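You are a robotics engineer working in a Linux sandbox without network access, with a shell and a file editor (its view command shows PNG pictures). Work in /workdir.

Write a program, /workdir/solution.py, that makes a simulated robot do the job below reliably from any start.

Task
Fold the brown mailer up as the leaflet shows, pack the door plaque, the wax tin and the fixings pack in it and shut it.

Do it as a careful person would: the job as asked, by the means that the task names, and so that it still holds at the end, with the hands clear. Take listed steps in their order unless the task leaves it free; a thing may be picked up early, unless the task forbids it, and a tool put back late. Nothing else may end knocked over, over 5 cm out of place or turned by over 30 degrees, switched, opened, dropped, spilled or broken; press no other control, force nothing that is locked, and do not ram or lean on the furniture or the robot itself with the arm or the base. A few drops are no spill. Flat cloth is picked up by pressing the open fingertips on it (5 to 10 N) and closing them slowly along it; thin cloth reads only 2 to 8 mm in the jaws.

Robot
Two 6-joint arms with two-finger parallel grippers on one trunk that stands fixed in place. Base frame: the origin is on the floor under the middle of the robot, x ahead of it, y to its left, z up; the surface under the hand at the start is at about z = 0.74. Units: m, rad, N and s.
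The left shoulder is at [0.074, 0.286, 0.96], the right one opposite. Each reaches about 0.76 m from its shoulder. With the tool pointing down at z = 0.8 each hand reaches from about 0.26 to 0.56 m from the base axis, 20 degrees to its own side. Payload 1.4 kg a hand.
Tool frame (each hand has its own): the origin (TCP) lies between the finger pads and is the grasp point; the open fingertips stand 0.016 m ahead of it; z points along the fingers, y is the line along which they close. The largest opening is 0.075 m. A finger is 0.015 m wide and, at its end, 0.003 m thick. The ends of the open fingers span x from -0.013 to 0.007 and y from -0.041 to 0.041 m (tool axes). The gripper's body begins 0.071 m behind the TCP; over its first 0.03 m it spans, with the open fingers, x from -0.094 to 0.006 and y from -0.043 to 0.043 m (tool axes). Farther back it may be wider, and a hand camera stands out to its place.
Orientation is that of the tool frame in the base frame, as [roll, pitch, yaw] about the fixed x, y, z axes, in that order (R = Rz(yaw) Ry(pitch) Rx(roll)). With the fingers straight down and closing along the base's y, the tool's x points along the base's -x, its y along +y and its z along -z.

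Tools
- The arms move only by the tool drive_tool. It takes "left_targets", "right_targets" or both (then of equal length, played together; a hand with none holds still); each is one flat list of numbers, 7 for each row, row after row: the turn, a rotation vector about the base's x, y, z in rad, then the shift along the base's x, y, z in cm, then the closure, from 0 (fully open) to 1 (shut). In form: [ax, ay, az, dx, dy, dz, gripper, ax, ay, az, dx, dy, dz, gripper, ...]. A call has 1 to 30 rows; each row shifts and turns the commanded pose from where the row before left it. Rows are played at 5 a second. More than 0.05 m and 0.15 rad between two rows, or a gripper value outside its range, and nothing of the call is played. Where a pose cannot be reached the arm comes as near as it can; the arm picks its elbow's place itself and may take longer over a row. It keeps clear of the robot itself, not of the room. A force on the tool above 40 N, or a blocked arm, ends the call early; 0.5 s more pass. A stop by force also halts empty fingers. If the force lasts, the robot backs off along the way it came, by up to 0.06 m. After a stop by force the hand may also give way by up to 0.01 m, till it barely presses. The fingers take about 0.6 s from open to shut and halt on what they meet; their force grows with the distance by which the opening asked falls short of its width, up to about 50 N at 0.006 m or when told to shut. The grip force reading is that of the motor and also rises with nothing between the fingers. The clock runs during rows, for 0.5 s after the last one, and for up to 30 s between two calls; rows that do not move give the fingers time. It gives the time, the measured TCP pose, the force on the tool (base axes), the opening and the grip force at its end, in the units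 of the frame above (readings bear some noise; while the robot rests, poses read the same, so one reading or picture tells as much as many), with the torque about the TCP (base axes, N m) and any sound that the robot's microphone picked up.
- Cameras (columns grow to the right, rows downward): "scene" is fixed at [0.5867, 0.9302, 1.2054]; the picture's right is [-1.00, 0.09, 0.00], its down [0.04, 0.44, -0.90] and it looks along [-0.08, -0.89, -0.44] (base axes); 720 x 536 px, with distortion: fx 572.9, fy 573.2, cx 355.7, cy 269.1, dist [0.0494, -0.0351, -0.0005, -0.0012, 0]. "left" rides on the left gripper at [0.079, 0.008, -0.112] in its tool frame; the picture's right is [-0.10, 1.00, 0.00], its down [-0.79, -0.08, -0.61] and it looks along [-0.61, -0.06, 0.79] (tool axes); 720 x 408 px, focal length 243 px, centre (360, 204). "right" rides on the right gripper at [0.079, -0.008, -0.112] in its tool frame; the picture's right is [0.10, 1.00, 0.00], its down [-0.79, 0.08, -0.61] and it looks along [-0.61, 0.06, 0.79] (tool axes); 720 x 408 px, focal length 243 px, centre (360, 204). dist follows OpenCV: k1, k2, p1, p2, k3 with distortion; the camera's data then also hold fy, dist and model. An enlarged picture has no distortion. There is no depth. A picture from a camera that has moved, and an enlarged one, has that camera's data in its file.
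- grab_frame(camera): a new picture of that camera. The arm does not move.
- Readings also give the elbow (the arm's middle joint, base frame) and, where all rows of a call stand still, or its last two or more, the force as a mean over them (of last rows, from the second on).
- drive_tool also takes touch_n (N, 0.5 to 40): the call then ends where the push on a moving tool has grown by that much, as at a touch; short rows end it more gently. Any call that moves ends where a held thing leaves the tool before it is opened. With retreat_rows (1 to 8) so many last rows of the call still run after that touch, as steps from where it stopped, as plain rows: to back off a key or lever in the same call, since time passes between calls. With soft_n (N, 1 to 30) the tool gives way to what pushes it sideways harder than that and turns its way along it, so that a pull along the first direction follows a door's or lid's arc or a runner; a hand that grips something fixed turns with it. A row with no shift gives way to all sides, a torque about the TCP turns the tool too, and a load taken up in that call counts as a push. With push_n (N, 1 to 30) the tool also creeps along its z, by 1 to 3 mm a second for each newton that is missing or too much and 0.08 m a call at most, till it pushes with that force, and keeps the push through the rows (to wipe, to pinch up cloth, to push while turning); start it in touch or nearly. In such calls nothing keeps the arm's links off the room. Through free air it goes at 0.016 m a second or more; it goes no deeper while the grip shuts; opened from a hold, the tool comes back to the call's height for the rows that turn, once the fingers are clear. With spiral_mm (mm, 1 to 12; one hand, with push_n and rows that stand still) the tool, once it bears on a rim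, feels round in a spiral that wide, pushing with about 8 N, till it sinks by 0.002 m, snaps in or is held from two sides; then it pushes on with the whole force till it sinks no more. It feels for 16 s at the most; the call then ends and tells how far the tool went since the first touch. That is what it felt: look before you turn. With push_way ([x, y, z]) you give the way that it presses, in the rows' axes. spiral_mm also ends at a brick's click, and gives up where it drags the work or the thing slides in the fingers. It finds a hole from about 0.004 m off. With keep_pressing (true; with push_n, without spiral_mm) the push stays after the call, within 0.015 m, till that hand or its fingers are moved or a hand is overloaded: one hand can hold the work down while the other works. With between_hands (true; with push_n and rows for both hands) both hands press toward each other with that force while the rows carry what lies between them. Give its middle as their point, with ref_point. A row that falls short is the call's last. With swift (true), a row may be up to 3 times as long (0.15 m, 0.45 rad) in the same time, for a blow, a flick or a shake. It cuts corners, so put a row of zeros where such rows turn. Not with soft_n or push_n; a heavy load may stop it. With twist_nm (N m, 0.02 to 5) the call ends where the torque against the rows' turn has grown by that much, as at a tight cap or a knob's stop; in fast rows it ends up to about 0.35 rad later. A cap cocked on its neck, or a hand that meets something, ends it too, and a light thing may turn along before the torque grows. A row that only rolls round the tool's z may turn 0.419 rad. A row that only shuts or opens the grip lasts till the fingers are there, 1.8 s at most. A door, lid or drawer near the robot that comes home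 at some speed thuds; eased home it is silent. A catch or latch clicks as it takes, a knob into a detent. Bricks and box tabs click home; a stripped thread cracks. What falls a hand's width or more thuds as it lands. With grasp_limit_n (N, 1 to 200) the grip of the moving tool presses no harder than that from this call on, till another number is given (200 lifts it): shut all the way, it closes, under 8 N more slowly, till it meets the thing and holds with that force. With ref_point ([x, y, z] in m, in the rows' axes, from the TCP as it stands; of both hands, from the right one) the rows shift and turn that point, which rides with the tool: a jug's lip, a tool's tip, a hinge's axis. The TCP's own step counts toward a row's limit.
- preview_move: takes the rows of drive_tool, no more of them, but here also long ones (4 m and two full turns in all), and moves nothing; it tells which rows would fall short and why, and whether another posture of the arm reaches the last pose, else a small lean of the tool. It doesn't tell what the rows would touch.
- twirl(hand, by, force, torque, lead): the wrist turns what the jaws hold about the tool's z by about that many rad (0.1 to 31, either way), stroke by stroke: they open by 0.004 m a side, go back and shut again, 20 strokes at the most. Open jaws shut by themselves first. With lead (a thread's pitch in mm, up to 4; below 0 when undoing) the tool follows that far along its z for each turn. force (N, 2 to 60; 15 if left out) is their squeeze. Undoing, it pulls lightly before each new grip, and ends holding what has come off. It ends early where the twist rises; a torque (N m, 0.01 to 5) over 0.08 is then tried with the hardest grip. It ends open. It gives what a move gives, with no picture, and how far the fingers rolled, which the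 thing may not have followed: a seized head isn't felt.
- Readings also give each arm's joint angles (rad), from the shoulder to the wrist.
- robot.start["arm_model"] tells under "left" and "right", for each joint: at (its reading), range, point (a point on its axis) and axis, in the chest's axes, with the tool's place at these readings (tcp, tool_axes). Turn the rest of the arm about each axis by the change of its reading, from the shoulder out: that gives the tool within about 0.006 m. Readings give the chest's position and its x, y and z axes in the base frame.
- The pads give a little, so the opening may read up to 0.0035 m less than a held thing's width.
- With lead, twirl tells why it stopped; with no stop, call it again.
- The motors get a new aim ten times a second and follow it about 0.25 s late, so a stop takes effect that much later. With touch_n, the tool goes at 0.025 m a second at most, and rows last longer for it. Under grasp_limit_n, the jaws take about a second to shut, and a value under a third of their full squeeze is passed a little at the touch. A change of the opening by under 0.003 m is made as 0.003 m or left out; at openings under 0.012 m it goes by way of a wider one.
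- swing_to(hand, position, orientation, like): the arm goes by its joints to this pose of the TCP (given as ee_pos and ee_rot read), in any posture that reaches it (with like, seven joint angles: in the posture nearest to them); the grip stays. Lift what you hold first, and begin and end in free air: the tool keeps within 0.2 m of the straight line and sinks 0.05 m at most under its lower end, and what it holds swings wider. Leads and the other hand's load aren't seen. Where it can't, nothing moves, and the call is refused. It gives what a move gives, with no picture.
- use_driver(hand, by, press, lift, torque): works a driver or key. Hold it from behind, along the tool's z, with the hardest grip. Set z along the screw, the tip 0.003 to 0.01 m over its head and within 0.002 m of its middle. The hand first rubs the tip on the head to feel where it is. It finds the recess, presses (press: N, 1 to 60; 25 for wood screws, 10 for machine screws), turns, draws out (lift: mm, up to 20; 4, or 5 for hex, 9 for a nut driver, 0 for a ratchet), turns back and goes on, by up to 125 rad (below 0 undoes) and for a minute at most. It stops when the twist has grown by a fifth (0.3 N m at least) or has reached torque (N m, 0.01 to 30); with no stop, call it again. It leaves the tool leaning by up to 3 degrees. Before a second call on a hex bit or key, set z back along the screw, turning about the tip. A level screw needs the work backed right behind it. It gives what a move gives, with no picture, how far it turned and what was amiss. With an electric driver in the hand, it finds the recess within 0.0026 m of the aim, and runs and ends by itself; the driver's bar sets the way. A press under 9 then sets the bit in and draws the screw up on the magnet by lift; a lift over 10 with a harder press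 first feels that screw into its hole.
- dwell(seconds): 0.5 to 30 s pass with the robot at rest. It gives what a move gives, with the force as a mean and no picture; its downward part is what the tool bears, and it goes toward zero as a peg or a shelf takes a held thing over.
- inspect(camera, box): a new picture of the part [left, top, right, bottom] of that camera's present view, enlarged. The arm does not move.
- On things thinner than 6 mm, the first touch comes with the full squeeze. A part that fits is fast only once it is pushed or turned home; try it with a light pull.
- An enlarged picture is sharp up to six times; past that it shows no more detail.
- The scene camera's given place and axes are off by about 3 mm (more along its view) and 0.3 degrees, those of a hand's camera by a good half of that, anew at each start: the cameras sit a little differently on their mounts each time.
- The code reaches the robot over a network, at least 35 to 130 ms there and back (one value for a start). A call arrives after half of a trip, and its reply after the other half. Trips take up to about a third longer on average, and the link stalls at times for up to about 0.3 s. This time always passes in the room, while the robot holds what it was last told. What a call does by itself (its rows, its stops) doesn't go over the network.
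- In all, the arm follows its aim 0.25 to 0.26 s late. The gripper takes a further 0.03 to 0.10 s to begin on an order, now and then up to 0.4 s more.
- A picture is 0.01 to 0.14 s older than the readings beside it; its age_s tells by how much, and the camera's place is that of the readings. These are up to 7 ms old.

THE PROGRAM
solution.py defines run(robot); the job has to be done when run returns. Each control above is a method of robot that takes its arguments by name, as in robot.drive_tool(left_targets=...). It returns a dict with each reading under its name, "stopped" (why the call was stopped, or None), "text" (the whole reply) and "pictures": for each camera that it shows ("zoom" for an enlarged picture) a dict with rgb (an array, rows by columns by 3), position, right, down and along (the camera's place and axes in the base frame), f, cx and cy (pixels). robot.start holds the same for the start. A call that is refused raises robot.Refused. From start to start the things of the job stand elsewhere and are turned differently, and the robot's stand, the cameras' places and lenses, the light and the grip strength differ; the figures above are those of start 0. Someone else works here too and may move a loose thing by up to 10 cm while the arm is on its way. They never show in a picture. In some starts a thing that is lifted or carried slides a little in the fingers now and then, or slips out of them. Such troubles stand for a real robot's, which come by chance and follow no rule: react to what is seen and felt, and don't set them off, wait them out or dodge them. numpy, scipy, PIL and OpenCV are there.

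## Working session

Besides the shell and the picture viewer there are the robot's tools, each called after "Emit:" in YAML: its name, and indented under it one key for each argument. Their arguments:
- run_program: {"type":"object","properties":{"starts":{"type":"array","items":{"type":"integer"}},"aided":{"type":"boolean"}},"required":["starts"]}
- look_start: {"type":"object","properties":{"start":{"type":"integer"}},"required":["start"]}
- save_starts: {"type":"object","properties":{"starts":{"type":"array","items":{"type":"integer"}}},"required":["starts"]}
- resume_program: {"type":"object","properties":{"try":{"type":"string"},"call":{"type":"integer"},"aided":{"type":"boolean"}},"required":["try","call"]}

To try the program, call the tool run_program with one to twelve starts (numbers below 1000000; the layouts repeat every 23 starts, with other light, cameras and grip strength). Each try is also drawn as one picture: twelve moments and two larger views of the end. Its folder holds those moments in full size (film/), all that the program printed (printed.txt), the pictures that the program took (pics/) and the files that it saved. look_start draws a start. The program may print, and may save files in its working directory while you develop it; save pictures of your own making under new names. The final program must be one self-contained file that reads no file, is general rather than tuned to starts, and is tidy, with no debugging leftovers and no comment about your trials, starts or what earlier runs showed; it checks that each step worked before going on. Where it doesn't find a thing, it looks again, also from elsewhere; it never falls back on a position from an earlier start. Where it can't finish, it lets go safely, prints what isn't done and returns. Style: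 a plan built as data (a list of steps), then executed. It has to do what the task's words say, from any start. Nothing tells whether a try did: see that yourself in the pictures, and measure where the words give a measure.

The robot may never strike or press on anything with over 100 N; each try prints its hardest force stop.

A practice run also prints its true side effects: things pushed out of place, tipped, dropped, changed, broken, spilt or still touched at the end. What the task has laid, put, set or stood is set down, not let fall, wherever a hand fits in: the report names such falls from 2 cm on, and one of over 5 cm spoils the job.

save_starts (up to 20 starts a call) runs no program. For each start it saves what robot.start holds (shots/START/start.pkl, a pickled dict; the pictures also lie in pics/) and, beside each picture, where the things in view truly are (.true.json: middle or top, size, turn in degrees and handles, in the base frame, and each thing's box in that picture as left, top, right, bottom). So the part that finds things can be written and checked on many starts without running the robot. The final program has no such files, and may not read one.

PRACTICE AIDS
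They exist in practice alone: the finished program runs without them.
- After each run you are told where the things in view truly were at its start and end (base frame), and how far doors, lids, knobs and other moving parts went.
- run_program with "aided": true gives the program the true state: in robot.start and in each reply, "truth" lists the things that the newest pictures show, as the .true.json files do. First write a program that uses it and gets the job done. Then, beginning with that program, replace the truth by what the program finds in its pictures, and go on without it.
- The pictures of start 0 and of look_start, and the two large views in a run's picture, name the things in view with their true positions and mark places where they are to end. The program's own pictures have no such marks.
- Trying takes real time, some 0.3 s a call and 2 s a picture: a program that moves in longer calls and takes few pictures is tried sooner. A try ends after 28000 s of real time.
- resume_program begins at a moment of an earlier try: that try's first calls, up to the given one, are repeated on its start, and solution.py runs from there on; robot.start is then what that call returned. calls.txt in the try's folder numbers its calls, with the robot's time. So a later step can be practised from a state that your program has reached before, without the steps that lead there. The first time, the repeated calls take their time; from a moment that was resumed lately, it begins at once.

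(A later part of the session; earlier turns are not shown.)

```bash
cd /workdir && cat dev/model.py dev/steps.py
```

```text
# The blank in millimetres: u along its length, v toward the lid, w up from the middle of the card.
# Each panel has its parent, the direction in which it leaves its crease, the crease's place and its outline.
def mirrored(half):
    return half + [(-u, v) for u, v in reversed(half) if u]


PANELS = {
    "base": (None, None, 0, mirrored([(108.4, -66.4), (108.4, 66.4)])),
    "front": ("base", (0, -1), 66.4, mirrored([(0, -128.5), (6, -130.3), (10, -134.5), (11, -139.5),
                                               (104.9, -139.5), (104.9, -66.4)])),
    "back": ("base", (0, 1), 66.4, mirrored([(104.9, 66.4), (104.9, 139.5)])),
    "lid": ("back", (0, 1), 139.5, mirrored([(97, 139.5), (97, 269)])),
    "tuck": ("lid", (0, 1), 269, mirrored([(92.5, 269), (92.5, 316), (90, 326), (83, 333), (73, 336)])),
}
EAR = [(104.9, 69.5), (163, 69.5), (167.5, 74), (167.5, 122), (142, 135), (104.9, 137.5)]
WING = [(97, 141), (110, 144), (120, 149), (131, 158), (140, 168), (151, 181), (161.5, 197), (161.5, 240), (97, 263)]
INNER = [(188.2, -64), (259.5, -61), (259.5, -47), (263, -45), (263, -26), (259.5, -24),
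         (259.5, 24), (263, 26), (263, 45), (259.5, 47), (259.5, 61), (188.2, 64)]
SIDES = {"right": 1, "left": -1}
for side, sign in SIDES.items():
    for name, parent, crease, outline in (
            ("front ear", "front", 104.9, [(u, -v) for u, v in reversed(EAR)]),
            ("back ear", "back", 104.9, EAR),
            ("wing", "lid", 97, WING),
            ("outer", "base", 108.4, [(108.4, -68), (181.3, -68), (181.3, 68), (108.4, 68)]),
            ("top", side + " outer", 181.3, [(181.3, -64), (188.2, -64), (188.2, 64), (181.3, 64)]),
            ("inner", side + " top", 188.2, INNER)):
        PANELS[f"{side} {name}"] = (parent, (sign, 0), crease, [(sign * u, v) for u, v in outline[::sign]])
HALF_CARD = 1.5


class Mailer:
    """The mailer's place on the table and the angles of its creases, in degrees."""

    def __init__(self, centre, yaw, angles=None):
        self.centre, self.yaw = np.array([centre[0], centre[1], TABLE + HALF_CARD / 1000]), yaw
        self.angles = dict.fromkeys(PANELS, 0.0) if angles is None else angles
        self.axes = turn(UP * np.radians(yaw))
        self.frames = {}

    def bent(self, changes):
        return Mailer(self.centre, self.yaw, {**self.angles, **changes})

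    def tipped(self, pivot, spin):
        """The mailer turned as a whole about a point of its base."""
        copy, pivot = self.bent({}), self.at(pivot)
        copy.axes, copy.centre = turn(spin) @ self.axes, pivot + turn(spin) @ (self.centre - pivot)
        return copy

    def frame(self, panel):
        """The turn and shift that take a point of the flat blank to where it is on this panel."""
        if panel not in self.frames:
            parent, way, crease, _ = PANELS[panel]
            r, t = self.axes, self.centre
            if parent:
                r, t = self.frame(parent)
                fold = turn(np.array([way[1], -way[0], 0]) * np.radians(self.angles[panel]))
                pivot = np.array([way[0], way[1], 0]) * crease / 1000
                r, t = r @ fold, t + r @ (pivot - fold @ pivot)
            self.frames[panel] = r, t
        return self.frames[panel]

    def at(self, point, panel="base"):
        r, t = self.frame(panel)
        return np.asarray(point, float) @ r.T / 1000 + t

    def along(self, way, panel="base"):
        return self.frame(panel)[0] @ np.asarray(way, float)

    def tool(self, heading, dip, roll, panel="base"):
        """Fingers that point along heading (from u toward v) and dip, rolled from having the camera beneath them."""
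        heading, dip, roll = np.radians([heading, dip, roll])
        level = np.array([np.cos(heading), np.sin(heading), 0])
        z, x = level * np.cos(dip) - UP * np.sin(dip), -level * np.sin(dip) - UP * np.cos(dip)
        return self.frame(panel)[0] @ turn(z * roll) @ frame(z, x)

    def slabs(self):
        """Each panel as a thin block: its middle, axes and half sizes."""
        blocks = []
        for panel, (_, _, _, outline) in PANELS.items():
            low, high = np.min(outline, 0), np.max(outline, 0)
            blocks.append((self.at([*(low + high) / 2, 0], panel), self.frame(panel)[0], np.r_[(high - low) / 2, HALF_CARD] / 1000))
        return blocks


HOME = {"left": np.array([0.30, 0.50, 0.97]), "right": np.array([0.32, -0.24, 0.97])}


def grip_for(gap):
    return float(np.clip(1 - gap / OPEN, 0, 1))


class Job:
    def __init__(self, robot):
        self.body = Body(robot)
        self.mailer = None

    def fly(self, hand, tip, axes, grip=1):
        self.body.obstacles = self.mailer.slabs()
        self.body.fly(hand, tip, axes, grip)

    def home(self, *hands):
        for hand in hands:
            out = unit((HOME[hand] - self.body.arms[hand].points[0]) * [1, 1, 0])
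            self.fly(hand, HOME[hand], frame(0.2 * out - UP, -out))

    def press(self, hand, point, axes, force=14, grip=1, above=0.02):
        """Pin the card to the table."""
        body, tip = self.body, self.mailer.at([*point, HALF_CARD])
        self.fly(hand, tip + UP * above, axes, grip)
        body.settle(hand, within=0.002)
        body.move(**{hand: [Way(tip + UP * 0.001, step=0.007), Way(force=-UP * force / 3), Way(force=-UP * force)]})

    def let_go(self, hand, way=(0, 0, 0.04)):
        arm = self.body.arms[hand]
        self.body.move(**{hand: [Way(force=np.zeros(3)), Way(arm.pose(arm.aim)[0] + way)]})

    def easy(self, hand, tip):
        """Tool axes that the arm takes at this place without strain: upright near by, leaning farther out."""
        out = (tip - self.body.arms[hand].points[0]) * [1, 1, 0]
        slant = np.interp(np.linalg.norm(out), [0.40, 0.48, 0.58, 0.66], [0, 0.25, 0.6, 0.95])
        return frame(unit(out) * np.sin(slant) - UP * np.cos(slant), -out - UP * 0.1)

    def drag(self, hand, point, places, force=12):
        """Press a fingertip on the card and draw it through these places."""
        tip = self.mailer.at([*point, HALF_CARD])
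        self.press(hand, point, self.easy(hand, tip), force=force)
        ways = []
        for place in places:
            place = np.r_[place[:2], tip[2]]
            pull = (unit(place - tip) * 0.45 - UP) * force
            ways += [Way(force=pull)] * (not ways) + [Way(place, self.easy(hand, place), force=pull, step=0.016)]
            tip = place
        self.body.move(**{hand: ways + [Way(force=-UP * force)]})
        self.note("dragged", hand)
        self.let_go(hand, (0, 0, 0.025))

    def shift(self, x, y):
        """Slide the flat blank without turning it; the card follows the finger only in part."""
        m = self.mailer
        way = np.r_[[x, y] - m.centre[:2], 0]
        way *= min(1.35, 0.17 / np.linalg.norm(way))
        point = np.array([-20, 30]) - (m.axes.T @ way)[:2] * 150
        self.drag("left", point, [m.at([*point, 0]) + way], force=12)

    def swivel(self, by):
        """Turn the flat blank by drawing its left wing round the point on which its weight lets it pivot."""
        m = self.mailer
        point, pivot = ((-108, 243) if by > 0 else (-145, 205)), m.at([90, -40, 0])
        arm = m.at([*point, 0]) - pivot
        by = np.clip(by * 1.35, -12, 22)
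        self.drag("left", point, [pivot + turn(UP * np.radians(a)) @ arm for a in np.linspace(0, by, 4)[1:]], force=8)

    def lay_out(self, x, y, yaw):
        for _ in range(20):
            self.look()
            m = self.mailer
            by = yaw - m.yaw
            goal = np.array([np.interp(m.yaw, [-60, -35], [0.35, x + 0.01]), np.interp(m.yaw, [-60, -35], [0.29, y])]) if abs(by) > 3 else np.array([x, y])
            off = np.linalg.norm(goal - m.centre[:2])
            if off > (0.045 if abs(by) > 3 else 0.008):
                self.shift(*goal)
            elif abs(by) > 3:
                self.swivel(by)
            else:
                return

    def prise(self, hand, panel, point, bends, squeeze=6.5, lift=1.0, tilt=0.1):
        """Bend flat card up by its free edge with the tip of an open finger, till a crease takes a set.

        bends gives for each crease on the way its angle where it is about to yield, and at the top.
        """
        body, m = self.body, self.mailer
        _, way, crease, _ = PANELS[next(iter(bends))]
        out, root = m.along([*way, 0]), m.at([*np.add(point, np.multiply(way, crease - np.dot(way, point))), 0])
        side = cross(out, UP)
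        axes = frame(-UP - tilt * out, side * np.sign(side @ (body.arms[hand].points[0] - root)))
        across = axes[:, 1] * np.sign(axes[:, 1] @ out) * OPEN / 2

        def stance(part, effort=1.0, down=0.0):
            bent = m.bent({name: np.interp(part, [0, 1, 2], [0, *angles]) for name, angles in bends.items()})
            finger = bent.at([*point, -1.2], panel)
            chord = unit(finger - root)
            force = (cross(side, chord) * lift * min(part, 1) - chord * squeeze) * effort - UP * down
            return Way(finger - across, axes, force=np.r_[force, cross(across, force)],
                       step=np.interp(part, [0.04, 0.2, 0.6], [0.003, 0.011, 0.03]) * np.linalg.norm(finger - root))

        first = stance(0)
        self.fly(hand, first.tip + out * 0.006 + UP * 0.016, axes, 0)
        body.settle(hand)
        body.move(**{hand: [Way(first.tip + out * 0.006, step=0.003), Way(force=-UP * 2), Way()]})
        self.note("down", hand)
        body.move(**{hand: [Way(first.tip, step=0.003)] + [stance(0, effort, 2.5) for effort in np.linspace(0, 1, int(squeeze / 2) + 2)] + [Way()]})
        self.note("in", hand)
        body.move(**{hand: [stance(0, down=1.2), stance(0)] + [stance(part) for part in (0.04, 0.2, 0.6, 1)]})
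        self.note("yield", hand)
        body.move(**{hand: [stance(part) for part in (1.5, 2)]})
        self.note("up", hand)
        body.take(self.body.robot.dwell(seconds=4))
        self.note("held", hand)
        rest = stance(0.4, 0)
        body.move(**{hand: [stance(1), stance(0.6), rest, Way(rest.tip + out * 0.015), Way(rest.tip + out * 0.015 + UP * 0.06)]})
        self.note("free", hand)

    def raise_back(self):
        body, m = self.body, self.mailer
        self.press("right", (40, -25), m.tool(92, 36, -90), force=16)
        self.note("hold", "right")
        self.prise("left", "tuck", (-60, 336), {"back": (10, 9), "lid": (13, 29), "tuck": (4, 6)})
        self.look()
        keep(self)

    def stand_back(self):
        body, m = self.body, self.mailer

        def axes(angle):
            return m.tool(np.interp(angle, [10, 85], [-10, -35]), 26, -90)

        start = m.angles["back"]
        if m.at([0, 305, 0], "tuck")[2] < TABLE + 0.016:
            raise Trouble("the lid lies flat")
        self.fly("left", m.at([-107, 305, -12], "tuck"), axes(start))
        body.move(left=[Way(m.at([-72, 305, -12], "tuck"))])
        self.mailer = m.bent({"lid": 30, "tuck": 2})
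        body.move(left=[Way(m.bent({"lid": 22}).at([-72, 305, -5], "tuck"), force=UP)] +
                  self.arc("back", "tuck", (-72, 305, -5), (15, 30, 45, 60, 75, 90), axes, 0.3, step=0.016))
        self.note("up", "left")
        body.take(body.robot.dwell(seconds=3))
        self.mailer = m.bent({"lid": 14})
        ways = self.arc("back", "tuck", (-72, 305, -5), (85, 65, 42), axes, 0, step=0.02)
        body.move(left=ways + [Way(ways[-1].tip + m.along([-0.03, 0.02, 0]))])
        self.let_go("right")
        self.look()
        self.note("free", "left")

    def overfold(self, hand, wall, point, axes, top, clear=8):
        """Push a standing wall well past upright and hold it there, so that it springs back to nearly upright."""
        body, start = self.body, self.mailer.angles[wall]
        angles = np.linspace(start + 8, top, int((top - start) / 15) + 1)
        body.move(**{hand: self.arc(wall, wall, point, [start + 2], axes, 0) + self.arc(wall, wall, point, angles, axes, 0.3, step=0.008)})
        body.settle(hand, within=0.002)
        self.note("top", hand)
        body.take(body.robot.dwell(seconds=8))
        self.note("held", "left", "right")
        shot(self, "top")
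        body.move(**{hand: self.arc(wall, wall, point, np.linspace(top - 10, 0.6 * top - clear, 4), axes, 0)})

    def fold_back(self):
        body, m = self.body, self.mailer

        def axes(angle):
            return m.tool(-70, np.interp(angle, [60, 135], [32, 65]), -80)

        self.press("right", (40, -48), m.tool(92, 33, -90), force=18)
        start, point = m.angles["back"], (0, 130, -4)
        first = m.bent({"back": start - 8}).at(point, "back")
        self.fly("left", first + m.along([-0.03, 0.11, 0.05]), axes(start))
        body.move(left=[Way(first + m.along([-0.01, 0.04, 0.01]), step=0.02), Way(first)])
        self.note("behind", "left")
        self.overfold("left", "back", point, axes, 133)
        self.let_go("left", m.along([-0.01, 0.05, 0.04]))
        self.let_go("right", m.along([0, -0.03, 0.04]))
        self.look()
        self.note("free", "left")

    def crease_front(self, top=38):
        """Pin the front wall and swing the rest of the box up by its tuck, so that the front crease takes a set."""
        body, m = self.body, self.mailer

        def stance(angle, height=314, pull=1.0):
            reared = m.tipped((0, -66.4, 0), m.along([np.radians(angle), 0, 0]))
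            axes = reared.axes @ m.axes.T @ turn(m.along([np.radians(m.angles["back"] + m.angles["lid"] - 90), 0, 0])) @ m.tool(0, 48, 0)
            return Way(reared.at([-5, height, 0], "tuck"), axes, force=reared.along(UP) * pull * np.interp(angle, [0, 14], [0, 2.8]))

        self.press("right", (40, -85), m.tool(92, 36, -90), force=14)
        first = stance(0, 360)
        self.fly("left", first.tip, first.axes, 0.2)
        body.move(left=[stance(0), Way(grip=1)], options={"grasp_limit_n": 20})
        self.note("grasp", "left", "right")
        body.move(left=[stance(angle) for angle in np.linspace(0, top, 5)[1:]])
        body.take(body.robot.dwell(seconds=4))
        self.note("reared", "left", "right")
        shot(self, "reared", (0, 0, 100), 0.5)
        body.move(left=[stance(angle, pull=0.3) for angle in (top * 0.8, top * 0.6)])
        self.let_go("right", m.along([0, -0.05, 0.04]))
        body.move(left=[stance(angle, pull=0.2) for angle in np.linspace(top * 0.6, 0, 3)[1:]] + [Way(grip=0.4), stance(0, 365)])
        self.look()
        self.note("free", "left", "right")

    def stand_front(self):
        body, m, point = self.body, self.mailer, (55, -122, -4)

        def axes(angle):
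            return m.tool(95, np.interp(angle, [60, 138], [29, 48]), 90)

        if m.angles["front"] < 10:
            raise Trouble("the front wall lies flat")
        self.press("left", (-40, 8), m.tool(15, 82, 15), force=22, above=0.03)
        self.note("hold", "left")
        under = m.at([55, -122, -7], "front")
        self.fly("right", under + m.along([0, -0.03, 0.006]), axes(0))
        body.move(right=[Way(under)])
        self.note("under", "right")
        self.overfold("right", "front", point, axes, 136)
        self.let_go("right", m.along([0, -0.05, 0.03]))
        self.let_go("left", m.along([-0.02, -0.01, 0.1]))
        self.look()
        self.note("free", "right")

    def arc(self, hinge, panel, point, angles, axes, moment, step=0.012):
        """Waypoints that keep the fingertips on a point of a panel while a crease folds through these angles."""
        parent, way, crease, _ = PANELS[hinge]
        ways = []
        for k, angle in enumerate(angles):
            m = self.mailer.bent({hinge: angle})
            tip = m.at(point, panel)
            swing = cross(m.along([way[1], -way[0], 0], parent), tip - m.at([way[0] * crease, way[1] * crease, 0], parent))
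            ways.append(Way(tip, axes(angle) if callable(axes) else axes, force=swing * moment / (swing @ swing), step=step))
            ways[-1].fold = {hinge: angle}
        return ways

    def on_front(self, m, height=121, lift=0.0, press=0.0):
        """The holding hand's waypoint on the front wall."""
        _, u, slant = self.holder
        upright = turn(m.along([np.radians(90 - m.angles["front"]), 0, 0]))
        tip = m.at([u, -height, 0], "front") + UP * lift + m.along([0, 0.133 - np.sqrt(0.133 ** 2 - lift ** 2), 0])
        return Way(tip, upright @ m.tool(90 - 90 * np.sign(slant), abs(slant), 0), force=-UP * press, step=0.014)

    def take_front(self, hand, u, slant):
        """Take the front wall by its top and stand it upright."""
        body, m, self.holder = self.body, self.mailer, (hand, u, slant)
        first = self.on_front(m, 165)
        self.fly(hand, first.tip, first.axes, 0.5)
        body.move(**{hand: [self.on_front(m)]})
        body.settle(hand, within=0.003)
        body.move(**{hand: [Way(grip=1)]}, options={"grasp_limit_n": 40})
        self.mailer = m.bent({"front": 87})
        body.move(**{hand: [self.on_front(self.mailer)]})
        self.note("grasp", hand)

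    def slide(self, *places):
        """Slide the box by its front wall through these places."""
        m, ways = self.mailer, []
        for place in places:
            for part in (0.25, 0.5, 0.75, 1):
                x, y, yaw = np.array(place) * part + np.r_[m.centre[:2], m.yaw] * (1 - part)
                ways.append(self.on_front(Mailer((x, y), yaw, m.angles)))
            m = Mailer(place[:2], place[2], m.angles)
        self.mailer = m
        self.body.move(**{self.holder[0]: ways})
        self.note("there", self.holder[0])

    def drop_front(self):
        hand = self.holder[0]
        self.body.move(**{hand: [self.on_front(self.mailer), Way(grip=0.5), Way(), self.on_front(self.mailer, 170)]})
        self.look()
        self.note("free", hand)

    def raise_side(self, side):
        """Tip the box up by its front wall, slip a finger under the side and push that up."""
        body, m, sign, holder = self.body, self.mailer, SIDES[side], self.holder[0]
        wall, panel, point = side + " outer", side + " inner", (sign * 238, -30, -4)

        def axes(angle):
            return m.tool(90 + sign * np.interp(angle, [0, 90], [78, 85]), np.interp(angle, [0, 90], [30, 42]), sign * 90)

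        under = m.at([sign * 238, -30, 9])
        self.fly(side, under + m.along([sign * 0.05, -0.005, 0.015]), axes(0))
        body.move(**{holder: [self.on_front(m, lift=0.025), self.on_front(m, lift=0.05)]})
        body.move(**{side: [Way(under + m.along([sign * 0.03, 0, 0.002])), Way(under)]})
        self.note("under", side, holder)
        shot(self, "under", size=0.6)
        body.move(**{holder: [self.on_front(m, lift=0.025), self.on_front(m), self.on_front(m, press=5)],
                     side: self.arc(wall, panel, point, (5, 8, 10), axes, 0.1)})
        self.note("down", side, holder)
        body.move(**{side: self.arc(wall, panel, point, np.linspace(20, 88, 6), axes, 0.2, step=0.014)})
        body.take(body.robot.dwell(seconds=6))
        self.note("up", side, holder)
        shot(self, "up", size=0.6)
        ways = self.arc(wall, panel, point, (75, 60, 42), axes, 0, step=0.016)
        body.move(**{side: ways + [Way(ways[-1].tip + m.along([sign * 0.04, 0, 0]))]})
        self.look()
        self.note("free", side)

    def roll_over(self, side, v=-18, gap=0.056):
        """Push the inner wall over the top with one finger, straddle the side, and pinch the tabs home."""
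        body, m, sign = self.body, self.mailer, SIDES[side]
        wall, out = side + " outer", m.along([sign, 0, 0])

        def axes(fold):
            return turn(m.along([np.radians(28), 0, 0])) @ m.tool(90 + 90 * sign, np.interp(fold, [-45, 0, 80], [42, 62, 90]), sign * 90)

        def stance(fold, moment=0.2):
            bent = m.bent({wall: min(90 + fold, 90), side + " top": max(fold, 0)})
            r, panel = axes(fold), side + " inner"
            across = r[:, 1] * np.sign(r[:, 1] @ out) * gap / 2
            force = bent.along(UP, panel) * moment / np.interp(fold, [0, 10], [0.124, 0.051])
            return Way(bent.at([sign * 232, v, -4], panel) + across, r, force=np.r_[force, cross(-across, force)], step=0.01)

        def astride(u, w, grip, force=0):
            return Way(m.at([sign * u, v, w]), axes(90), grip, -UP * force, step=0.008)

        start = m.angles[wall] - 90
        first = stance(start - 8, 0)
        self.fly(side, first.tip + out * 0.045, first.axes, grip_for(gap))
        body.move(**{side: [first] + [stance(fold) for fold in np.linspace(start + 5, 0, 4)]})
        self.note("upright", side)
        body.move(**{side: [stance(fold) for fold in (10, 25, 40)]})
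        self.note("40", side)
        body.move(**{side: [stance(fold) for fold in (55, 70, 82)]})
        self.note("82", side)
        shot(self, "82", size=0.4)
        body.move(**{side: [astride(87, 70, None, 3), astride(86, 50, None, 3)]})
        self.note("50", side)
        body.move(**{side: [astride(85, 26, None, 2)]})
        self.note("26", side)
        shot(self, "26", size=0.4)
        body.move(**{side: [astride(95, 24, grip_for(0.032))]})
        self.note("32", side)
        body.move(**{side: [astride(105, 24, 1)]}, options={"grasp_limit_n": 30})
        body.take(body.robot.dwell(seconds=3))
        self.note("shut", side)
        shot(self, "shut", size=0.4)
        body.move(**{side: [Way(grip=0.6), Way(), Way(astride(105, 24, 1).tip - axes(90)[:, 2] * 0.08)]})
        self.look()
        self.note("free", side)

    def fold_ear(self, side, wall, early, late, top=138):
        body, m, sign = self.body, self.mailer, SIDES[side]
        ear = f"{side} {wall} ear"

        def stance(angle, moment=0.1):
            upright = np.interp(angle, [30, 100], [m.angles[wall], 84])
            self.mailer = m.bent({wall: upright})
            point = (sign * 151, (1 if wall == "back" else -1) * np.interp(angle, [30, 120], [92, 82]), -4)
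            axes = m.tool(*np.add(early, np.subtract(late, early) * max(angle, 0) / top))
            way = self.arc(ear, ear, point, [angle], axes, moment, step=0.009)[0]
            self.mailer = m
            return way

        start = m.angles[ear]
        first = stance(start, 0)
        behind = -unit(m.along(UP, ear) * [1, 1, 0])
        self.fly(side, first.tip + behind * 0.036 + UP * 0.008, first.axes)
        body.move(**{side: [Way(first.tip + behind * 0.015)]})
        body.settle(side, within=0.002)
        self.note("behind", side)
        body.move(**{side: [first] + [stance(angle) for angle in np.linspace(start + 10, 80, 5)]})
        self.note("half", side)
        body.move(**{side: [stance(angle) for angle in np.linspace(95, top, 4)]})
        body.take(body.robot.dwell(seconds=6))
        self.note("top", side)
        shot(self, ear)
        ways = [stance(angle, 0) for angle in np.linspace(top - 15, 70, 4)]
        body.move(**{side: ways + [Way(ways[-1].tip - ways[-1].axes[:, 2] * 0.03)]})
        self.look()
        self.note("free", side)

    def take_back(self, side):
        """Take a back ear and press it down, which stands the back wall upright."""
        body, m, sign, ear = self.body, self.mailer, SIDES[side], side + " back ear"

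        def stance(m, away=0.0, press=0.0):
            z = m.along([-sign * np.cos(0.68), -np.sin(0.68), 0], ear)
            return Way(m.at([sign * 143, 108, 0], ear) - z * away, frame(z, m.along([0, -1, 0], ear)), force=-UP * press, step=0.009)

        first = stance(m, 0.045)
        self.fly(side, first.tip, first.axes, 0.55)
        body.move(**{side: [stance(m)]})
        body.settle(side, within=0.003)
        body.move(**{side: [Way(grip=1)]}, options={"grasp_limit_n": 40})
        self.note("ear", side)
        self.mailer = m.bent({"back": 90, ear: 91})
        body.move(**{side: [stance(m.bent({"back": 80, ear: 91})), stance(self.mailer, press=3), stance(self.mailer, press=10)]})
        self.note("pressed", side)
        return stance(self.mailer, 0.05)
```

```bash
cd /workdir && cat dev/dbg.py dev/vis1.py dev/cal0.py dev/aid.py dev/x.py; cat dev/off.py; cat o1.py | head -80
```

```text
import pickle, time, os
LOG=open('log.txt','w')
def log(*a):
    print(*[np.round(x,1) if isinstance(x,np.ndarray) else x for x in a],file=LOG,flush=True)
np.set_printoptions(suppress=True,linewidth=200)
def Rz(a): return turn(UP*a)
class Spy:
    """wraps the robot: counts calls, keeps the truth"""
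    def __init__(s,robot):
        s.r=robot; s.start=robot.start; s.Refused=robot.Refused; s.T={}; s.n=0; s.note(robot.start); s.k=0; s.fresh=set()
    def note(s,r):
        s.fresh=set()
        for t in r.get('truth',[]): s.T[t['name'].replace('brown mailer ','')]=t; s.fresh.add(t['name'].replace('brown mailer ',''))
    def __getattr__(s,name):
        def f(**kw):
            r=getattr(s.r,name)(**kw); s.n+=1; s.note(r)
            if name in('drive_tool','swing_to','preview_move'):
                txt=' '.join(l for l in r['text'].split('\n') if not l.startswith(('left_','right_','chest','clock')) and 'joints allow' not in l)
                if txt: log(f'   !#{s.n}',txt,[k for k in r if not k.startswith(('left_','right_','chest','clock','text','truth','pictures','stopped')) and 'allow' not in k],r['stopped'])
            return r
        return f
    def box(s):
        m=s.T['brown mailer']; a=np.radians(m['yaw'])
        for p,q in(('right outer wall','left outer wall'),):
            if p in s.fresh and q in s.fresh:
                d=np.array(s.T[p]['pivot'])-s.T[q]['pivot']; a=np.arctan2(d[1],d[0])
        return np.array(m['centre'][:2]+[TABLE]),Rz(a)
    def ang(s):
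        return ' '.join(f"{''.join(w[0] for w in n.split()) if n!='lid' else n}{'' if n in s.fresh else '?'}={t['now']:.0f}" for n,t in s.T.items() if 'now' in t and abs(t['now'])>0.7)
def state(b,tag,*hands):
    s=b.robot; c,B=s.box(); m=s.T['brown mailer']
    txt=' '.join(l for l in b.reply['text'].split('\n') if not l.startswith(('left_','right_','chest','clock')) and 'joints allow' not in l)
    out=[f"#{s.n} t{b.reply['clock']} {tag}"]
    for h in hands:
        a=b.arms[h]; out+=[h[0],B.T@(a.pose()[0]-c)*1000,'e',B.T@(a.pose()[0]-a.pose(a.aim)[0])*1000,'F',np.round(B.T@a.felt).astype(int)]+(['gap',round(a.gap*1000,1)] if a.gap>.001 else [])
    log(*out,'|',s.ang(),'|',m['centre'],m['yaw'],f"tilt{m['tilt']}" if m['tilt'] else '',f'MISS {b.worst*1000:.0f}' if getattr(b,'worst',0)>.002 else ''); b.worst=0
def zoom(b,name,P=None,size=0.42):
    s=b.robot; c=b.scene; P=s.box()[0]+[0,0,.04] if P is None else P
    d=np.array(P)-c['position']; z=d@c['along']; x=d@c['right']/z*c['f']+c['cx']; y=d@c['down']/z*c['f']+c['cy']; w=size/z*c['f']/2
    r=s.inspect(camera='scene',box=[int(max(0,x-w)),int(max(0,y-w*.75)),int(min(720,x+w)),int(min(536,y+w*.75))]); p=r['pictures']['zoom']
    s.k+=1; im=p['rgb'][:,:,::-1].copy(); cv2.putText(im,f'{s.n} {name}',(5,25),0,.8,(0,0,255),2); cv2.imwrite(f'z{s.k:02d}.jpg',im)
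def snap(b,hand,name=''):
    s=b.robot; p=s.grab_frame(camera=hand)['pictures'][hand]
    s.k+=1; im=p['rgb'][:,:,::-1].copy(); cv2.putText(im,f'{s.n} {name}',(5,25),0,.8,(0,0,255),2); cv2.imwrite(f'z{s.k:02d}.jpg',im); return p
def freeze(o):
    if type(o).__module__=='<run_path>': return ('@',type(o).__name__,{k:freeze(v) for k,v in o.__dict__.items() if k!='robot'})
    if type(o) is dict: return {k:freeze(v) for k,v in o.items()}
    if type(o) is list: return [freeze(v) for v in o]
    return o
def thaw(o):
    if type(o) is tuple and len(o)==3 and type(o[0]) is str and o[0]=='@':
        c=globals()[o[1]]; x=c.__new__(c); x.__dict__.update({k:thaw(v) for k,v in o[2].items()}); return x
    if type(o) is dict: return {k:thaw(v) for k,v in o.items()}
    if type(o) is list: return [thaw(v) for v in o]
    return o
def save(b):
    s=b.robot; pickle.dump((freeze(b),s.T,s.n),open(f'state{s.n}.pkl','wb')); log('SAVED',s.n)
def load(robot,path):
    d,T,n=pickle.load(open('/workdir/runs/'+path,'rb'))
    b=thaw(d); b.robot=Spy(robot); b.robot.T={**T,**b.robot.T}; b.robot.n=n
    for a in b.arms.values():
        a.force=np.r_[a.force,0,0,0][:6]
        if not hasattr(a,'drift'): a.drift=a.lean.copy(); a.haste=2
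    return b
REC=[]
def record(b,tracks):
    for h in tracks:
        a=b.arms[h]; REC.append(dict(h=h,n=b.robot.n,sent=a.sent,q=a.q,aim=a.aim,lean=a.lean.copy(),force=a.force,trim=a.trim.copy(),w=a.weight(a.q),band=a.band(a.q),rows=len(tracks[h])))
    pickle.dump(REC,open('rec.pkl','wb'))
HALF=[(0,-128.5),(6,-130.3),(10,-134.5),(11,-139.5),(104.9,-139.5),(104.9,-137.5),(142,-135),(167.5,-122),(167.5,-74),(163,-69.5),(163,-68),(181.3,-68),(181.3,-64),(259.5,-61),(259.5,-47),(263,-45),(263,-26),(259.5,-24),(259.5,24),(263,26),(263,45),(259.5,47),(259.5,61),(181.3,64),(181.3,68),(163,68),(163,69.5),(167.5,74),(167.5,122),(142,135),(104.9,137.5),(104.9,140),(97,141),(110,144),(120,149),(131,158),(140,168),(151,181),(161.5,197),(161.5,240),(97,263),(97,269),(92.5,269),(92.5,316),(90,326),(83,333),(73,336),(0,336)]
OUTLINE=np.array(HALF+[(-u,v) for u,v in HALF[-2:0:-1]])/1000
def samples(poly,step=.005):
    P=[];N=[]
    for a,b in zip(poly,np.roll(poly,-1,0)):
        L=np.linalg.norm(b-a)
        if L<.007: continue
        n=max(1,int((L-.004)/step)); d=(b-a)/L
        for k in range(n): P.append(a+d*(.002+(L-.004)*(k+.5)/n));N.append([d[1],-d[0]])
    return np.array(P),np.array(N)
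def warm(rgb):
    f=cv2.GaussianBlur(rgb.astype('f4'),(0,0),.7); return (f[...,0]-f[...,2])/(f.sum(-1)+30),f.mean(-1)
def look(im,xy): return cv2.remap(im,xy[...,0].astype('f4'),xy[...,1].astype('f4'),cv2.INTER_LINEAR,borderMode=cv2.BORDER_CONSTANT,borderValue=np.nan)
P2,N2=samples(OUTLINE)
def project(P,c,C,pic):
    d=(P-c)@C; z=np.maximum(d[...,2],1e-3); x=d[...,0]/z;y=d[...,1]/z
    return np.stack([x*pic['f']+pic['cx']-.5,y*pic['f']+pic['cy']-.5],-1),d[...,2]
def calibrate(b,h,c0,B):
    arm=b.arms[h]; obs=[]
    N=np.c_[N2,0*N2[:,0]]@B.T;P0=np.c_[P2,0*N2[:,0]]@B.T+c0
    def res(e):
        r=[e/arm.PRIOR]
        for q,sag,c,C,Wt in obs:
            c1,C1=arm.camera(q,e,sag); r.append(Wt@np.r_[c1-c,turn_of(C1@C.T)])
        return np.concatenate(r)
    sg=1 if h=='left' else -1
    for u,v,z,pitch,side,roll in[(40,0,170,0,0,0),(60,0,110,.1,.2,-1.2),(80,60,100,.5,-.3,-.8),(0,60,90,.6,.3,.3),(60,-30,100,.3,-.2,1.3),(150,-20,80,0,.3,.5),(30,-40,70,.1,-.3,0)]:
        t=c0+B@[-sg*u/1000,v/1000,z/1000]; rad=unit((t-arm.points[0])*[1,1,0])
        R=turn(np.cross(rad,UP)*pitch)@turn(rad*side)@Rz(roll)@frame(-UP,-rad)
        b.fly(h,t,R,1); b.move(**{h:[Way()]})
        pic=b.robot.grab_frame(camera=h)['pictures'][h]; w,gray=warm(pic['rgb']); q=arm.q; sag=FLEX*arm.weight(q)
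        c_,C_=arm.camera(q); x=np.zeros(6); pose=lambda x:(c_+x[:3],turn(x[3:])@C_)
        for rad in((50,40,30,20,12,6,3,3) if len(obs)<2 else (25,18,12,6,3,3)):
            c,C=pose(x);P=P0.copy();P[:,2]+=np.where(((c-P)*N).sum(1)>0,.0005,.003)
            a,z=project(P,c,C,pic);t=project(P+np.cross(N,UP)*.001,c,C,pic)[0]-a;t/=np.linalg.norm(t,axis=1)[:,None]+1e-9;n=t[:,::-1]*[1,-1]
            n*=np.sign(((project(P+N*.001,c,C,pic)[0]-a)*n).sum(1))[:,None]
            s=np.arange(-rad-2,rad+2.1,.5);xy=np.clip(a[:,None]+n[:,None]*s[:,None],-9,2000);v=look(w,xy);g=look(gray,xy)
            d=np.nan_to_num(v[:,:-8]-v[:,8:])*(np.nan_to_num(g[:,8:])>62);k=d.argmax(1);ok=(d.max(1)>.07)&(z>.03)
            d2=np.nan_to_num(v[:,2:-6]-v[:,6:-2]);k=np.where(abs(np.arange(d.shape[1])-k[:,None])<=3,d2,-1).argmax(1)
            tg=(a+n*s[4:-4][k][:,None])[ok]
            fit=least_squares(lambda x:np.r_[((project(P[ok],*pose(x),pic)[0]-tg)*n[ok]).sum(1),x/([.02]*3+[.1]*3)],x,loss='cauchy',f_scale=rad/4,x_scale=.01,max_nfev=15); x=fit.x
        c,C=pose(x); tip,_,pts,ax=arm.pose(q); J=np.vstack([cross(ax,c-pts).T,ax.T])
        cov=np.linalg.inv(fit.jac.T@fit.jac)*4+J@J.T*.002**2+np.diag([.0004]*3+[.001]*3)**2
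        obs.append((q,sag,c,C,np.linalg.cholesky(np.linalg.inv(cov)).T))
        before=arm.pose()[0]
        arm.error=least_squares(res,arm.error,loss='soft_l1',f_scale=2,x_scale=arm.PRIOR,max_nfev=15).x
        0 and log(h,ok.sum(),(abs(fit.fun[:-6])<1.5).sum(),'change',(arm.pose()[0]-before)*1000)
    log(h,np.round(arm.error*1000))
def park(b,h):
    sg=1 if h=='left' else -1
    b.fly(**{h:(np.array([.33,sg*.36,.93]),frame([.2,0,-1],[-1,0,0]),1)},floor=.9)
def tool(B,z,x): return frame(B@np.array(z,float),B@np.array(x,float))
SHORT={'front wall':'front','back wall':'back','lid':'lid'}
def pname(n):
    for p in PANELS:
        if p!='base' and all(w in n.split() for w in p.split()) and len(n.split())<=len(p.split())+1 and (p not in('front','back','lid') or n in SHORT): return p
def truth(j):
    s=j.body.robot; t=s.T['brown mailer']; ang=dict(j.mailer.angles) if j.mailer else dict.fromkeys(PANELS,0.)
    for n in s.fresh:
        if 'now' in s.T[n]:
            p=pname(n)
            if p: ang[p]=s.T[n]['now']
            else: log('unknown',n)
    yaw=t['yaw']
    if {'right outer wall','left outer wall'}<=s.fresh:
        d=np.array(s.T['right outer wall']['pivot'])-s.T['left outer wall']['pivot']; yaw=np.degrees(np.arctan2(d[1],d[0]))
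    return Mailer(t['centre'],yaw,ang)
def _look(j,*a,**k): j.mailer=truth(j)
def abbr(p): return ''.join(w[0] for w in p.split()).upper() if ' ' in p else p
def _note(j,tag,*hands):
    b=j.body; s=b.robot; m=truth(j); B=m.axes; out=[f"#{s.n} t{b.reply['clock']:.0f} {tag}"]; fr={pname(n) for n in s.fresh}
    for h in hands:
        a=b.arms[h]; p=a.pose()[0]; I=lambda v:str(np.round(v).astype(int).tolist()).replace(' ','')
        out+=[h[0].upper()+I(B.T@(p-m.centre)*1000),'e'+I(B.T@(p-a.pose(a.aim)[0])*1000),'F'+I(B.T@a.felt)]+([f'gap{a.gap*1000:.1f}'] if a.gap>.001 else [])
    t=s.T['brown mailer']
    log(*out,'|',' '.join(f"{abbr(p)}={v:.0f}" for p,v in m.angles.items() if abs(v)>.7 and p in fr),f"| {m.centre[0]*1000:.0f},{m.centre[1]*1000:.0f},{m.yaw:.1f}",f"tilt{t['tilt']}" if t['tilt'] else '',f'MISS {b.worst*1000:.0f}' if getattr(b,'worst',0)>.002 else ''); b.worst=0
Job.look=_look; Job.note=_note
def begin(robot):
    j=Job(Spy(robot)); j.body.scene={k:v for k,v in robot.start['pictures']['scene'].items() if k!='rgb'}; j.body.reply=robot.start; j.look(); return j
def shot(j,name,P=(0,0,50),size=.42): zoom(j.body,name,truth(j).at(P),size)
def keep(j):
    s=j.body.robot; j.body.reply={k:v for k,v in j.body.reply.items() if k!='pictures'}; pickle.dump((freeze(j),s.T,s.n),open(f'state{s.n}.pkl','wb')); log('SAVED',s.n)
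def resume(robot,path):
    d,T,n=pickle.load(open('/workdir/runs/'+path,'rb')); j=thaw(d); s=j.body.robot=Spy(robot); s.T={**T,**s.T}; s.n=n
    for a in j.body.arms.values(): a.skews=cross(np.eye(3),a.axes[:,None])
    return j
def cal(j,h): m=j.mailer; calibrate(j.body,h,m.centre-UP*.0015,m.axes)
def run(robot):
    j=resume(robot,'052_start8/state222.pkl'); b=j.body; b.worst=0; b.obstacles=[]
    j.let_go('left',(0,.03,.03)); j.slide((.42,.145,-90)); j.drop_front(); j.take_back('right'); j.look(); keep(j); j.roll_over('left'); shot(j,'end'); keep(j)
# offline clearance tools
exec(open('/workdir/dev/geom.py').read()); exec(open('/workdir/dev/model.py').read())
def sd_poly(P,poly):
    a=np.array(poly,float); b=np.roll(a,-1,0); e=b-a; w=P[:,None]-a
    t=np.clip((w*e).sum(2)/(e*e).sum(1),0,1); d=np.linalg.norm(w-t[...,None]*e,axis=2).min(1)
    ins=(((a[:,1]>P[:,None,1])!=(b[:,1]>P[:,None,1]))&(P[:,None,0]<a[:,0]+e[:,0]*w[...,1]/np.where(e[:,1]==0,1e-9,e[:,1]))).sum(1)%2==1
    return np.where(ins,-d,d)
def panel_d(S,m,p):
    r,t=m.frame(p); L=(S[:,:3]-t)@r*1000; d=np.maximum(sd_poly(L[:,:2],PANELS[p][3]),0)
    return np.hypot(d,np.maximum(abs(L[:,2])-1.5,0))-S[:,3]*1000
def clear(h,q,gap,m,touch=(),low=9):
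    S,nf=spheres(ARMS[h],q,gap); tip,R=ARMS[h].pose(q)[:2]; hh=-((S[:,:3]-tip)@R[:,2])*1000; hh[nf:]=999
    out={}
    for p in PANELS:
        d=panel_d(S,m,p); out[p]=(d+np.clip(45-hh,0,45)*.28).min() if p in touch else d.min()
    out['table']=((S[:,2]-S[:,3]-TABLE)*1000)[hh>20].min()
    out['BODY']=sd_box(S,[-.3,-.5,.806],[.161,.5,.863])[:-9].min()*1000
    return S,out
def margin(h,q): a=ARMS[h]; return np.minimum(q-a.low,a.high-q)
def pose_report(m,tag,**hands):
    "hands: h=(tip,R,gap,touch)"
    SS=[];txt=[tag.ljust(14)]
    for h,(tip,R,gap,touch) in hands.items():
        q,miss=ARMS[h].reach(tip,R); S,o=clear(h,q,gap,m,touch); SS.append(S)
        mg=margin(h,q); w=sorted(o.items(),key=lambda x:x[1])
        txt.append(f"{h[0].upper()}:"+(f" MISS{miss*1000:.0f}" if miss>.0015 else '')+f" q{np.round(q,1).tolist()}".replace(', ',',')+(f" lim{mg.argmin()}:{mg.min():.2f}" if mg.min()<.2 else '')+' '+' '.join(f"{k.replace(' ','_')}={v:.0f}" for k,v in w if v<(25 if k=='BODY' else 12) and not(k in touch and v>2)))
    if len(SS)==2: txt.append(f"arms={dist_ss(*SS).min()*1000:.0f}")
    print(' | '.join(txt))
def lean(az,el):
    "direction the fingers point: azimuth from +u toward +v, and degrees below the horizontal"
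    az,el=np.radians([az,el]); return np.array([np.cos(az)*np.cos(el),np.sin(az)*np.cos(el),-np.sin(el)])
def aim_of(az,el,roll):
    "box-frame tool axes; roll 0 = camera side down (toward the way the hand leans from)"
    z=lean(az,el); x=lean(az,el+90); return turn(z*np.radians(roll))@frame(z,x)
def score(h,states,ori,others=None,verbose=False):
    sc=[];q=None
    for i,(m,tip,gap,touch) in enumerate(states):
        R=m.axes@aim_of(*(ori(i) if callable(ori) else ori))
        q,miss=ARMS[h].reach(tip,R) if q is None else ARMS[h].solve(tip,R,q)
        if miss>.02: return -100-miss*1000
        S,o=clear(h,q,gap,m,touch); o['BODY']-=12; o['table']+=8
        o['joint']=margin(h,q).min()*60+3-miss*4000; o['elbow']=(q[2]-.35)*60
        if others is not None and others[i] is not None: o['arm']=dist_ss(S,others[i]).min()*1000-18
        sc+=list(o.values())
        if verbose: print('   ',i,np.round(q,1),{k:round(v) for k,v in sorted(o.items(),key=lambda x:x[1])[:4] if v<20})
    sc=np.array(sc); return -4*np.log(np.exp(-np.clip(sc,-150,99)/4).sum()+np.exp(-25/4))
def body_of(h,m,tip,ori,gap=0): return spheres(ARMS[h],ARMS[h].reach(tip,m.axes@aim_of(*ori))[0],gap)[0]
def search(h,states,others=None,az=(-180,180),el=(10,90),roll=(-180,180),n=150,keep=2,seed=0):
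    rg=np.random.default_rng(seed); lo,hi=np.array([az,el,roll],float).T
    C=sorted([(score(h,states,o,others),tuple(o)) for o in rg.uniform(lo,hi,(n,3))],reverse=True)[:keep]
    out=[]
    for s,o in C:
        o=np.array(o)
        for sg in np.geomspace(18,4,45):
            o2=np.clip(o+rg.normal(0,sg,3)*[1,.6,1.3],lo,hi); s2=score(h,states,o2,others)
            if s2>s: s,o=s2,o2
        out.append((round(s,1),np.round(o).astype(int).tolist()))
    out.sort(reverse=True); print(h,out); score(h,states,out[0][1],others,True); return out[0][1]
def seq_report(h,states,others=None,show=True):
    "states: (mailer,tip,R,gap,touch) followed continuously"
    q=None; worst=(99,)
    for i,(m,tip,R,gap,touch) in enumerate(states):
        q,miss=ARMS[h].reach(tip,R) if q is None else ARMS[h].solve(tip,R,q,60)
        S,o=clear(h,q,gap,m,touch); o['BODY']-=12; mg=margin(h,q); o[f'joint{mg.argmin()}']=mg.min()*60+3-miss*4000; o['elbow']=(q[2]-.35)*60
        if others is not None: o['arm']=dist_ss(S,others).min()*1000-18
        w=sorted(o.items(),key=lambda x:x[1]); worst=min(worst,(round(w[0][1]),w[0][0],i))
        if show: print('   ',i,np.round(q,1),{k:round(v) for k,v in w[:4] if v<20})
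    return worst
def grasp_R(m,panel,inward,lam,flip=1):
    "tool in the panel's plane, pointing along inward turned by lam about w"
    z=turn(UP*np.radians(lam))@np.array([*inward,0.]); return m.frame(panel)[0]@frame(z,flip*np.cross(z,UP))
def cmd_q(h,tip,R,F=(0,0,0),M=(0,0,0)):
    a=ARMS[h]; q=a.reach(tip,R)[0]; t,_,P,A=a.pose(q); return q+(np.cross(A,t-P)@np.array(F,float)+A@np.array(M,float))/STIFFNESS
def cmd_gap(l,r,gl=0,gr=0): return round(dist_ss(spheres(ARMS['left'],l,gl)[0],spheres(ARMS['right'],r,gr)[0]).min()*1000)
def sc(h,st,H):
    q=None;S_=[]
    for m,tip,R,gap,touch in st:
        q,miss=ARMS[h].reach(tip,R) if q is None else ARMS[h].solve(tip,R,q,60)
        if miss>.02: return -100-miss*1000
        S,o=clear(h,q,gap,m,touch); o['BODY']-=12; o['table']+=5; o['j']=margin(h,q).min()*60+3-miss*4000; o['elbow']=(q[2]-.35)*60
        if H is not None: o['arm']=dist_ss(S[::2],H[::2]).min()*1000-25
        S_+=list(o.values())
    return -4*np.log(np.exp(-np.clip(S_,-150,99)/4).sum()+np.exp(-25/4))
def opt(f,x0,sig,n=60,seed=0):
    rg=np.random.default_rng(seed); best=max([(f(np.array(x,float)),i) for i,x in enumerate(x0)]); s,x=best[0],np.array(x0[best[1]],float)
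    for g in np.geomspace(1,.25,n):
        y=x+rg.normal(0,1,x.shape)*sig*g; t=f(y)
        if t>s: s,x=t,y
    return round(s,1),np.round(x).astype(int).tolist()
exec(open('dev/off.py').read())
A={'back':68,'lid':10,'front':88}; A.update({e:82 for e in PANELS if 'ear' in e})
def hold(m,h,u,slant):
    tip=m.at([u,-121,0],'front'); R=m.tool(90-90*np.sign(slant),abs(slant),0)
    for dz in(0,.05): pose_report(m,f'hold{dz}',**{h:(tip+UP*dz,R,3,('front',))})
    return spheres(ARMS[h],ARMS[h].reach(tip,R)[0],3)[0]
def up_states(m,side,x,v=-30):
    s=SIDES[side]; st=[]
    for o in(5,30,60,91):
        k=m.bent({side+' outer':o}); t=o/91
        st.append((k,k.at([s*238,v,-4],side+' inner'),m.tool(*(np.array(x[:3])*(1-t)+np.array(x[3:])*t)),0,(side+' inner',)))
    return st
def roll_states(m,side,x):
    "x: heading,dip,lean at 0 / 90 / 180, v"
    s=SIDES[side]; st=[]; K=np.reshape(x[:6],(3,2))
    for t in(0,45,90,120,150,178):
        k=m.bent({side+' outer':90,side+' top':min(t,90),side+' inner':max(t-90,0),'back':np.interp(t,[30,90],[70,88])})
        dip,lean=[np.interp(t,[0,90,150],c) for c in K.T]
        R=turn(m.along([np.radians(lean),0,0]))@m.tool(90+90*s,dip,s*90)
        f=k.at([s*236,x[6],-3],side+' inner'); g=0
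        if t>=90: g=min(70,abs((m.axes.T@(f-m.centre))[0]*1000-s*111))
        y=R[:,1]*np.sign(R[:,1]@m.along([s,0,0])); st.append((k,f+y*g/2000,R,g,(side+' inner',side+' outer',side+' top')))
    return st
if __name__=='__main__':
  m=Mailer((.385,.35),-88).bent(A); H=hold(m,'left',-45,77)
  seq_report('right',up_states(m,'right',(175,30,90,175,40,90)),H)
  for c in((.37,.15),(.39,.14)):
    m=Mailer(c,-90).bent(A).bent({'right outer':53}); H=hold(m,'right',50,-65)
    print('left up'); seq_report('left',up_states(m,'left',(15,30,-90,5,50,-90)),H)
    print('left roll'); seq_report('left',roll_states(m,'left',(55,10,80,20,90,22,-15)),H)
    m=m.bent({'left outer':90,'left top':90,'left inner':90}); H=hold(m,'left',-50,65)
    print('right roll'); seq_report('right',roll_states(m,'right',(45,10,80,20,90,22,-15)),H)
```

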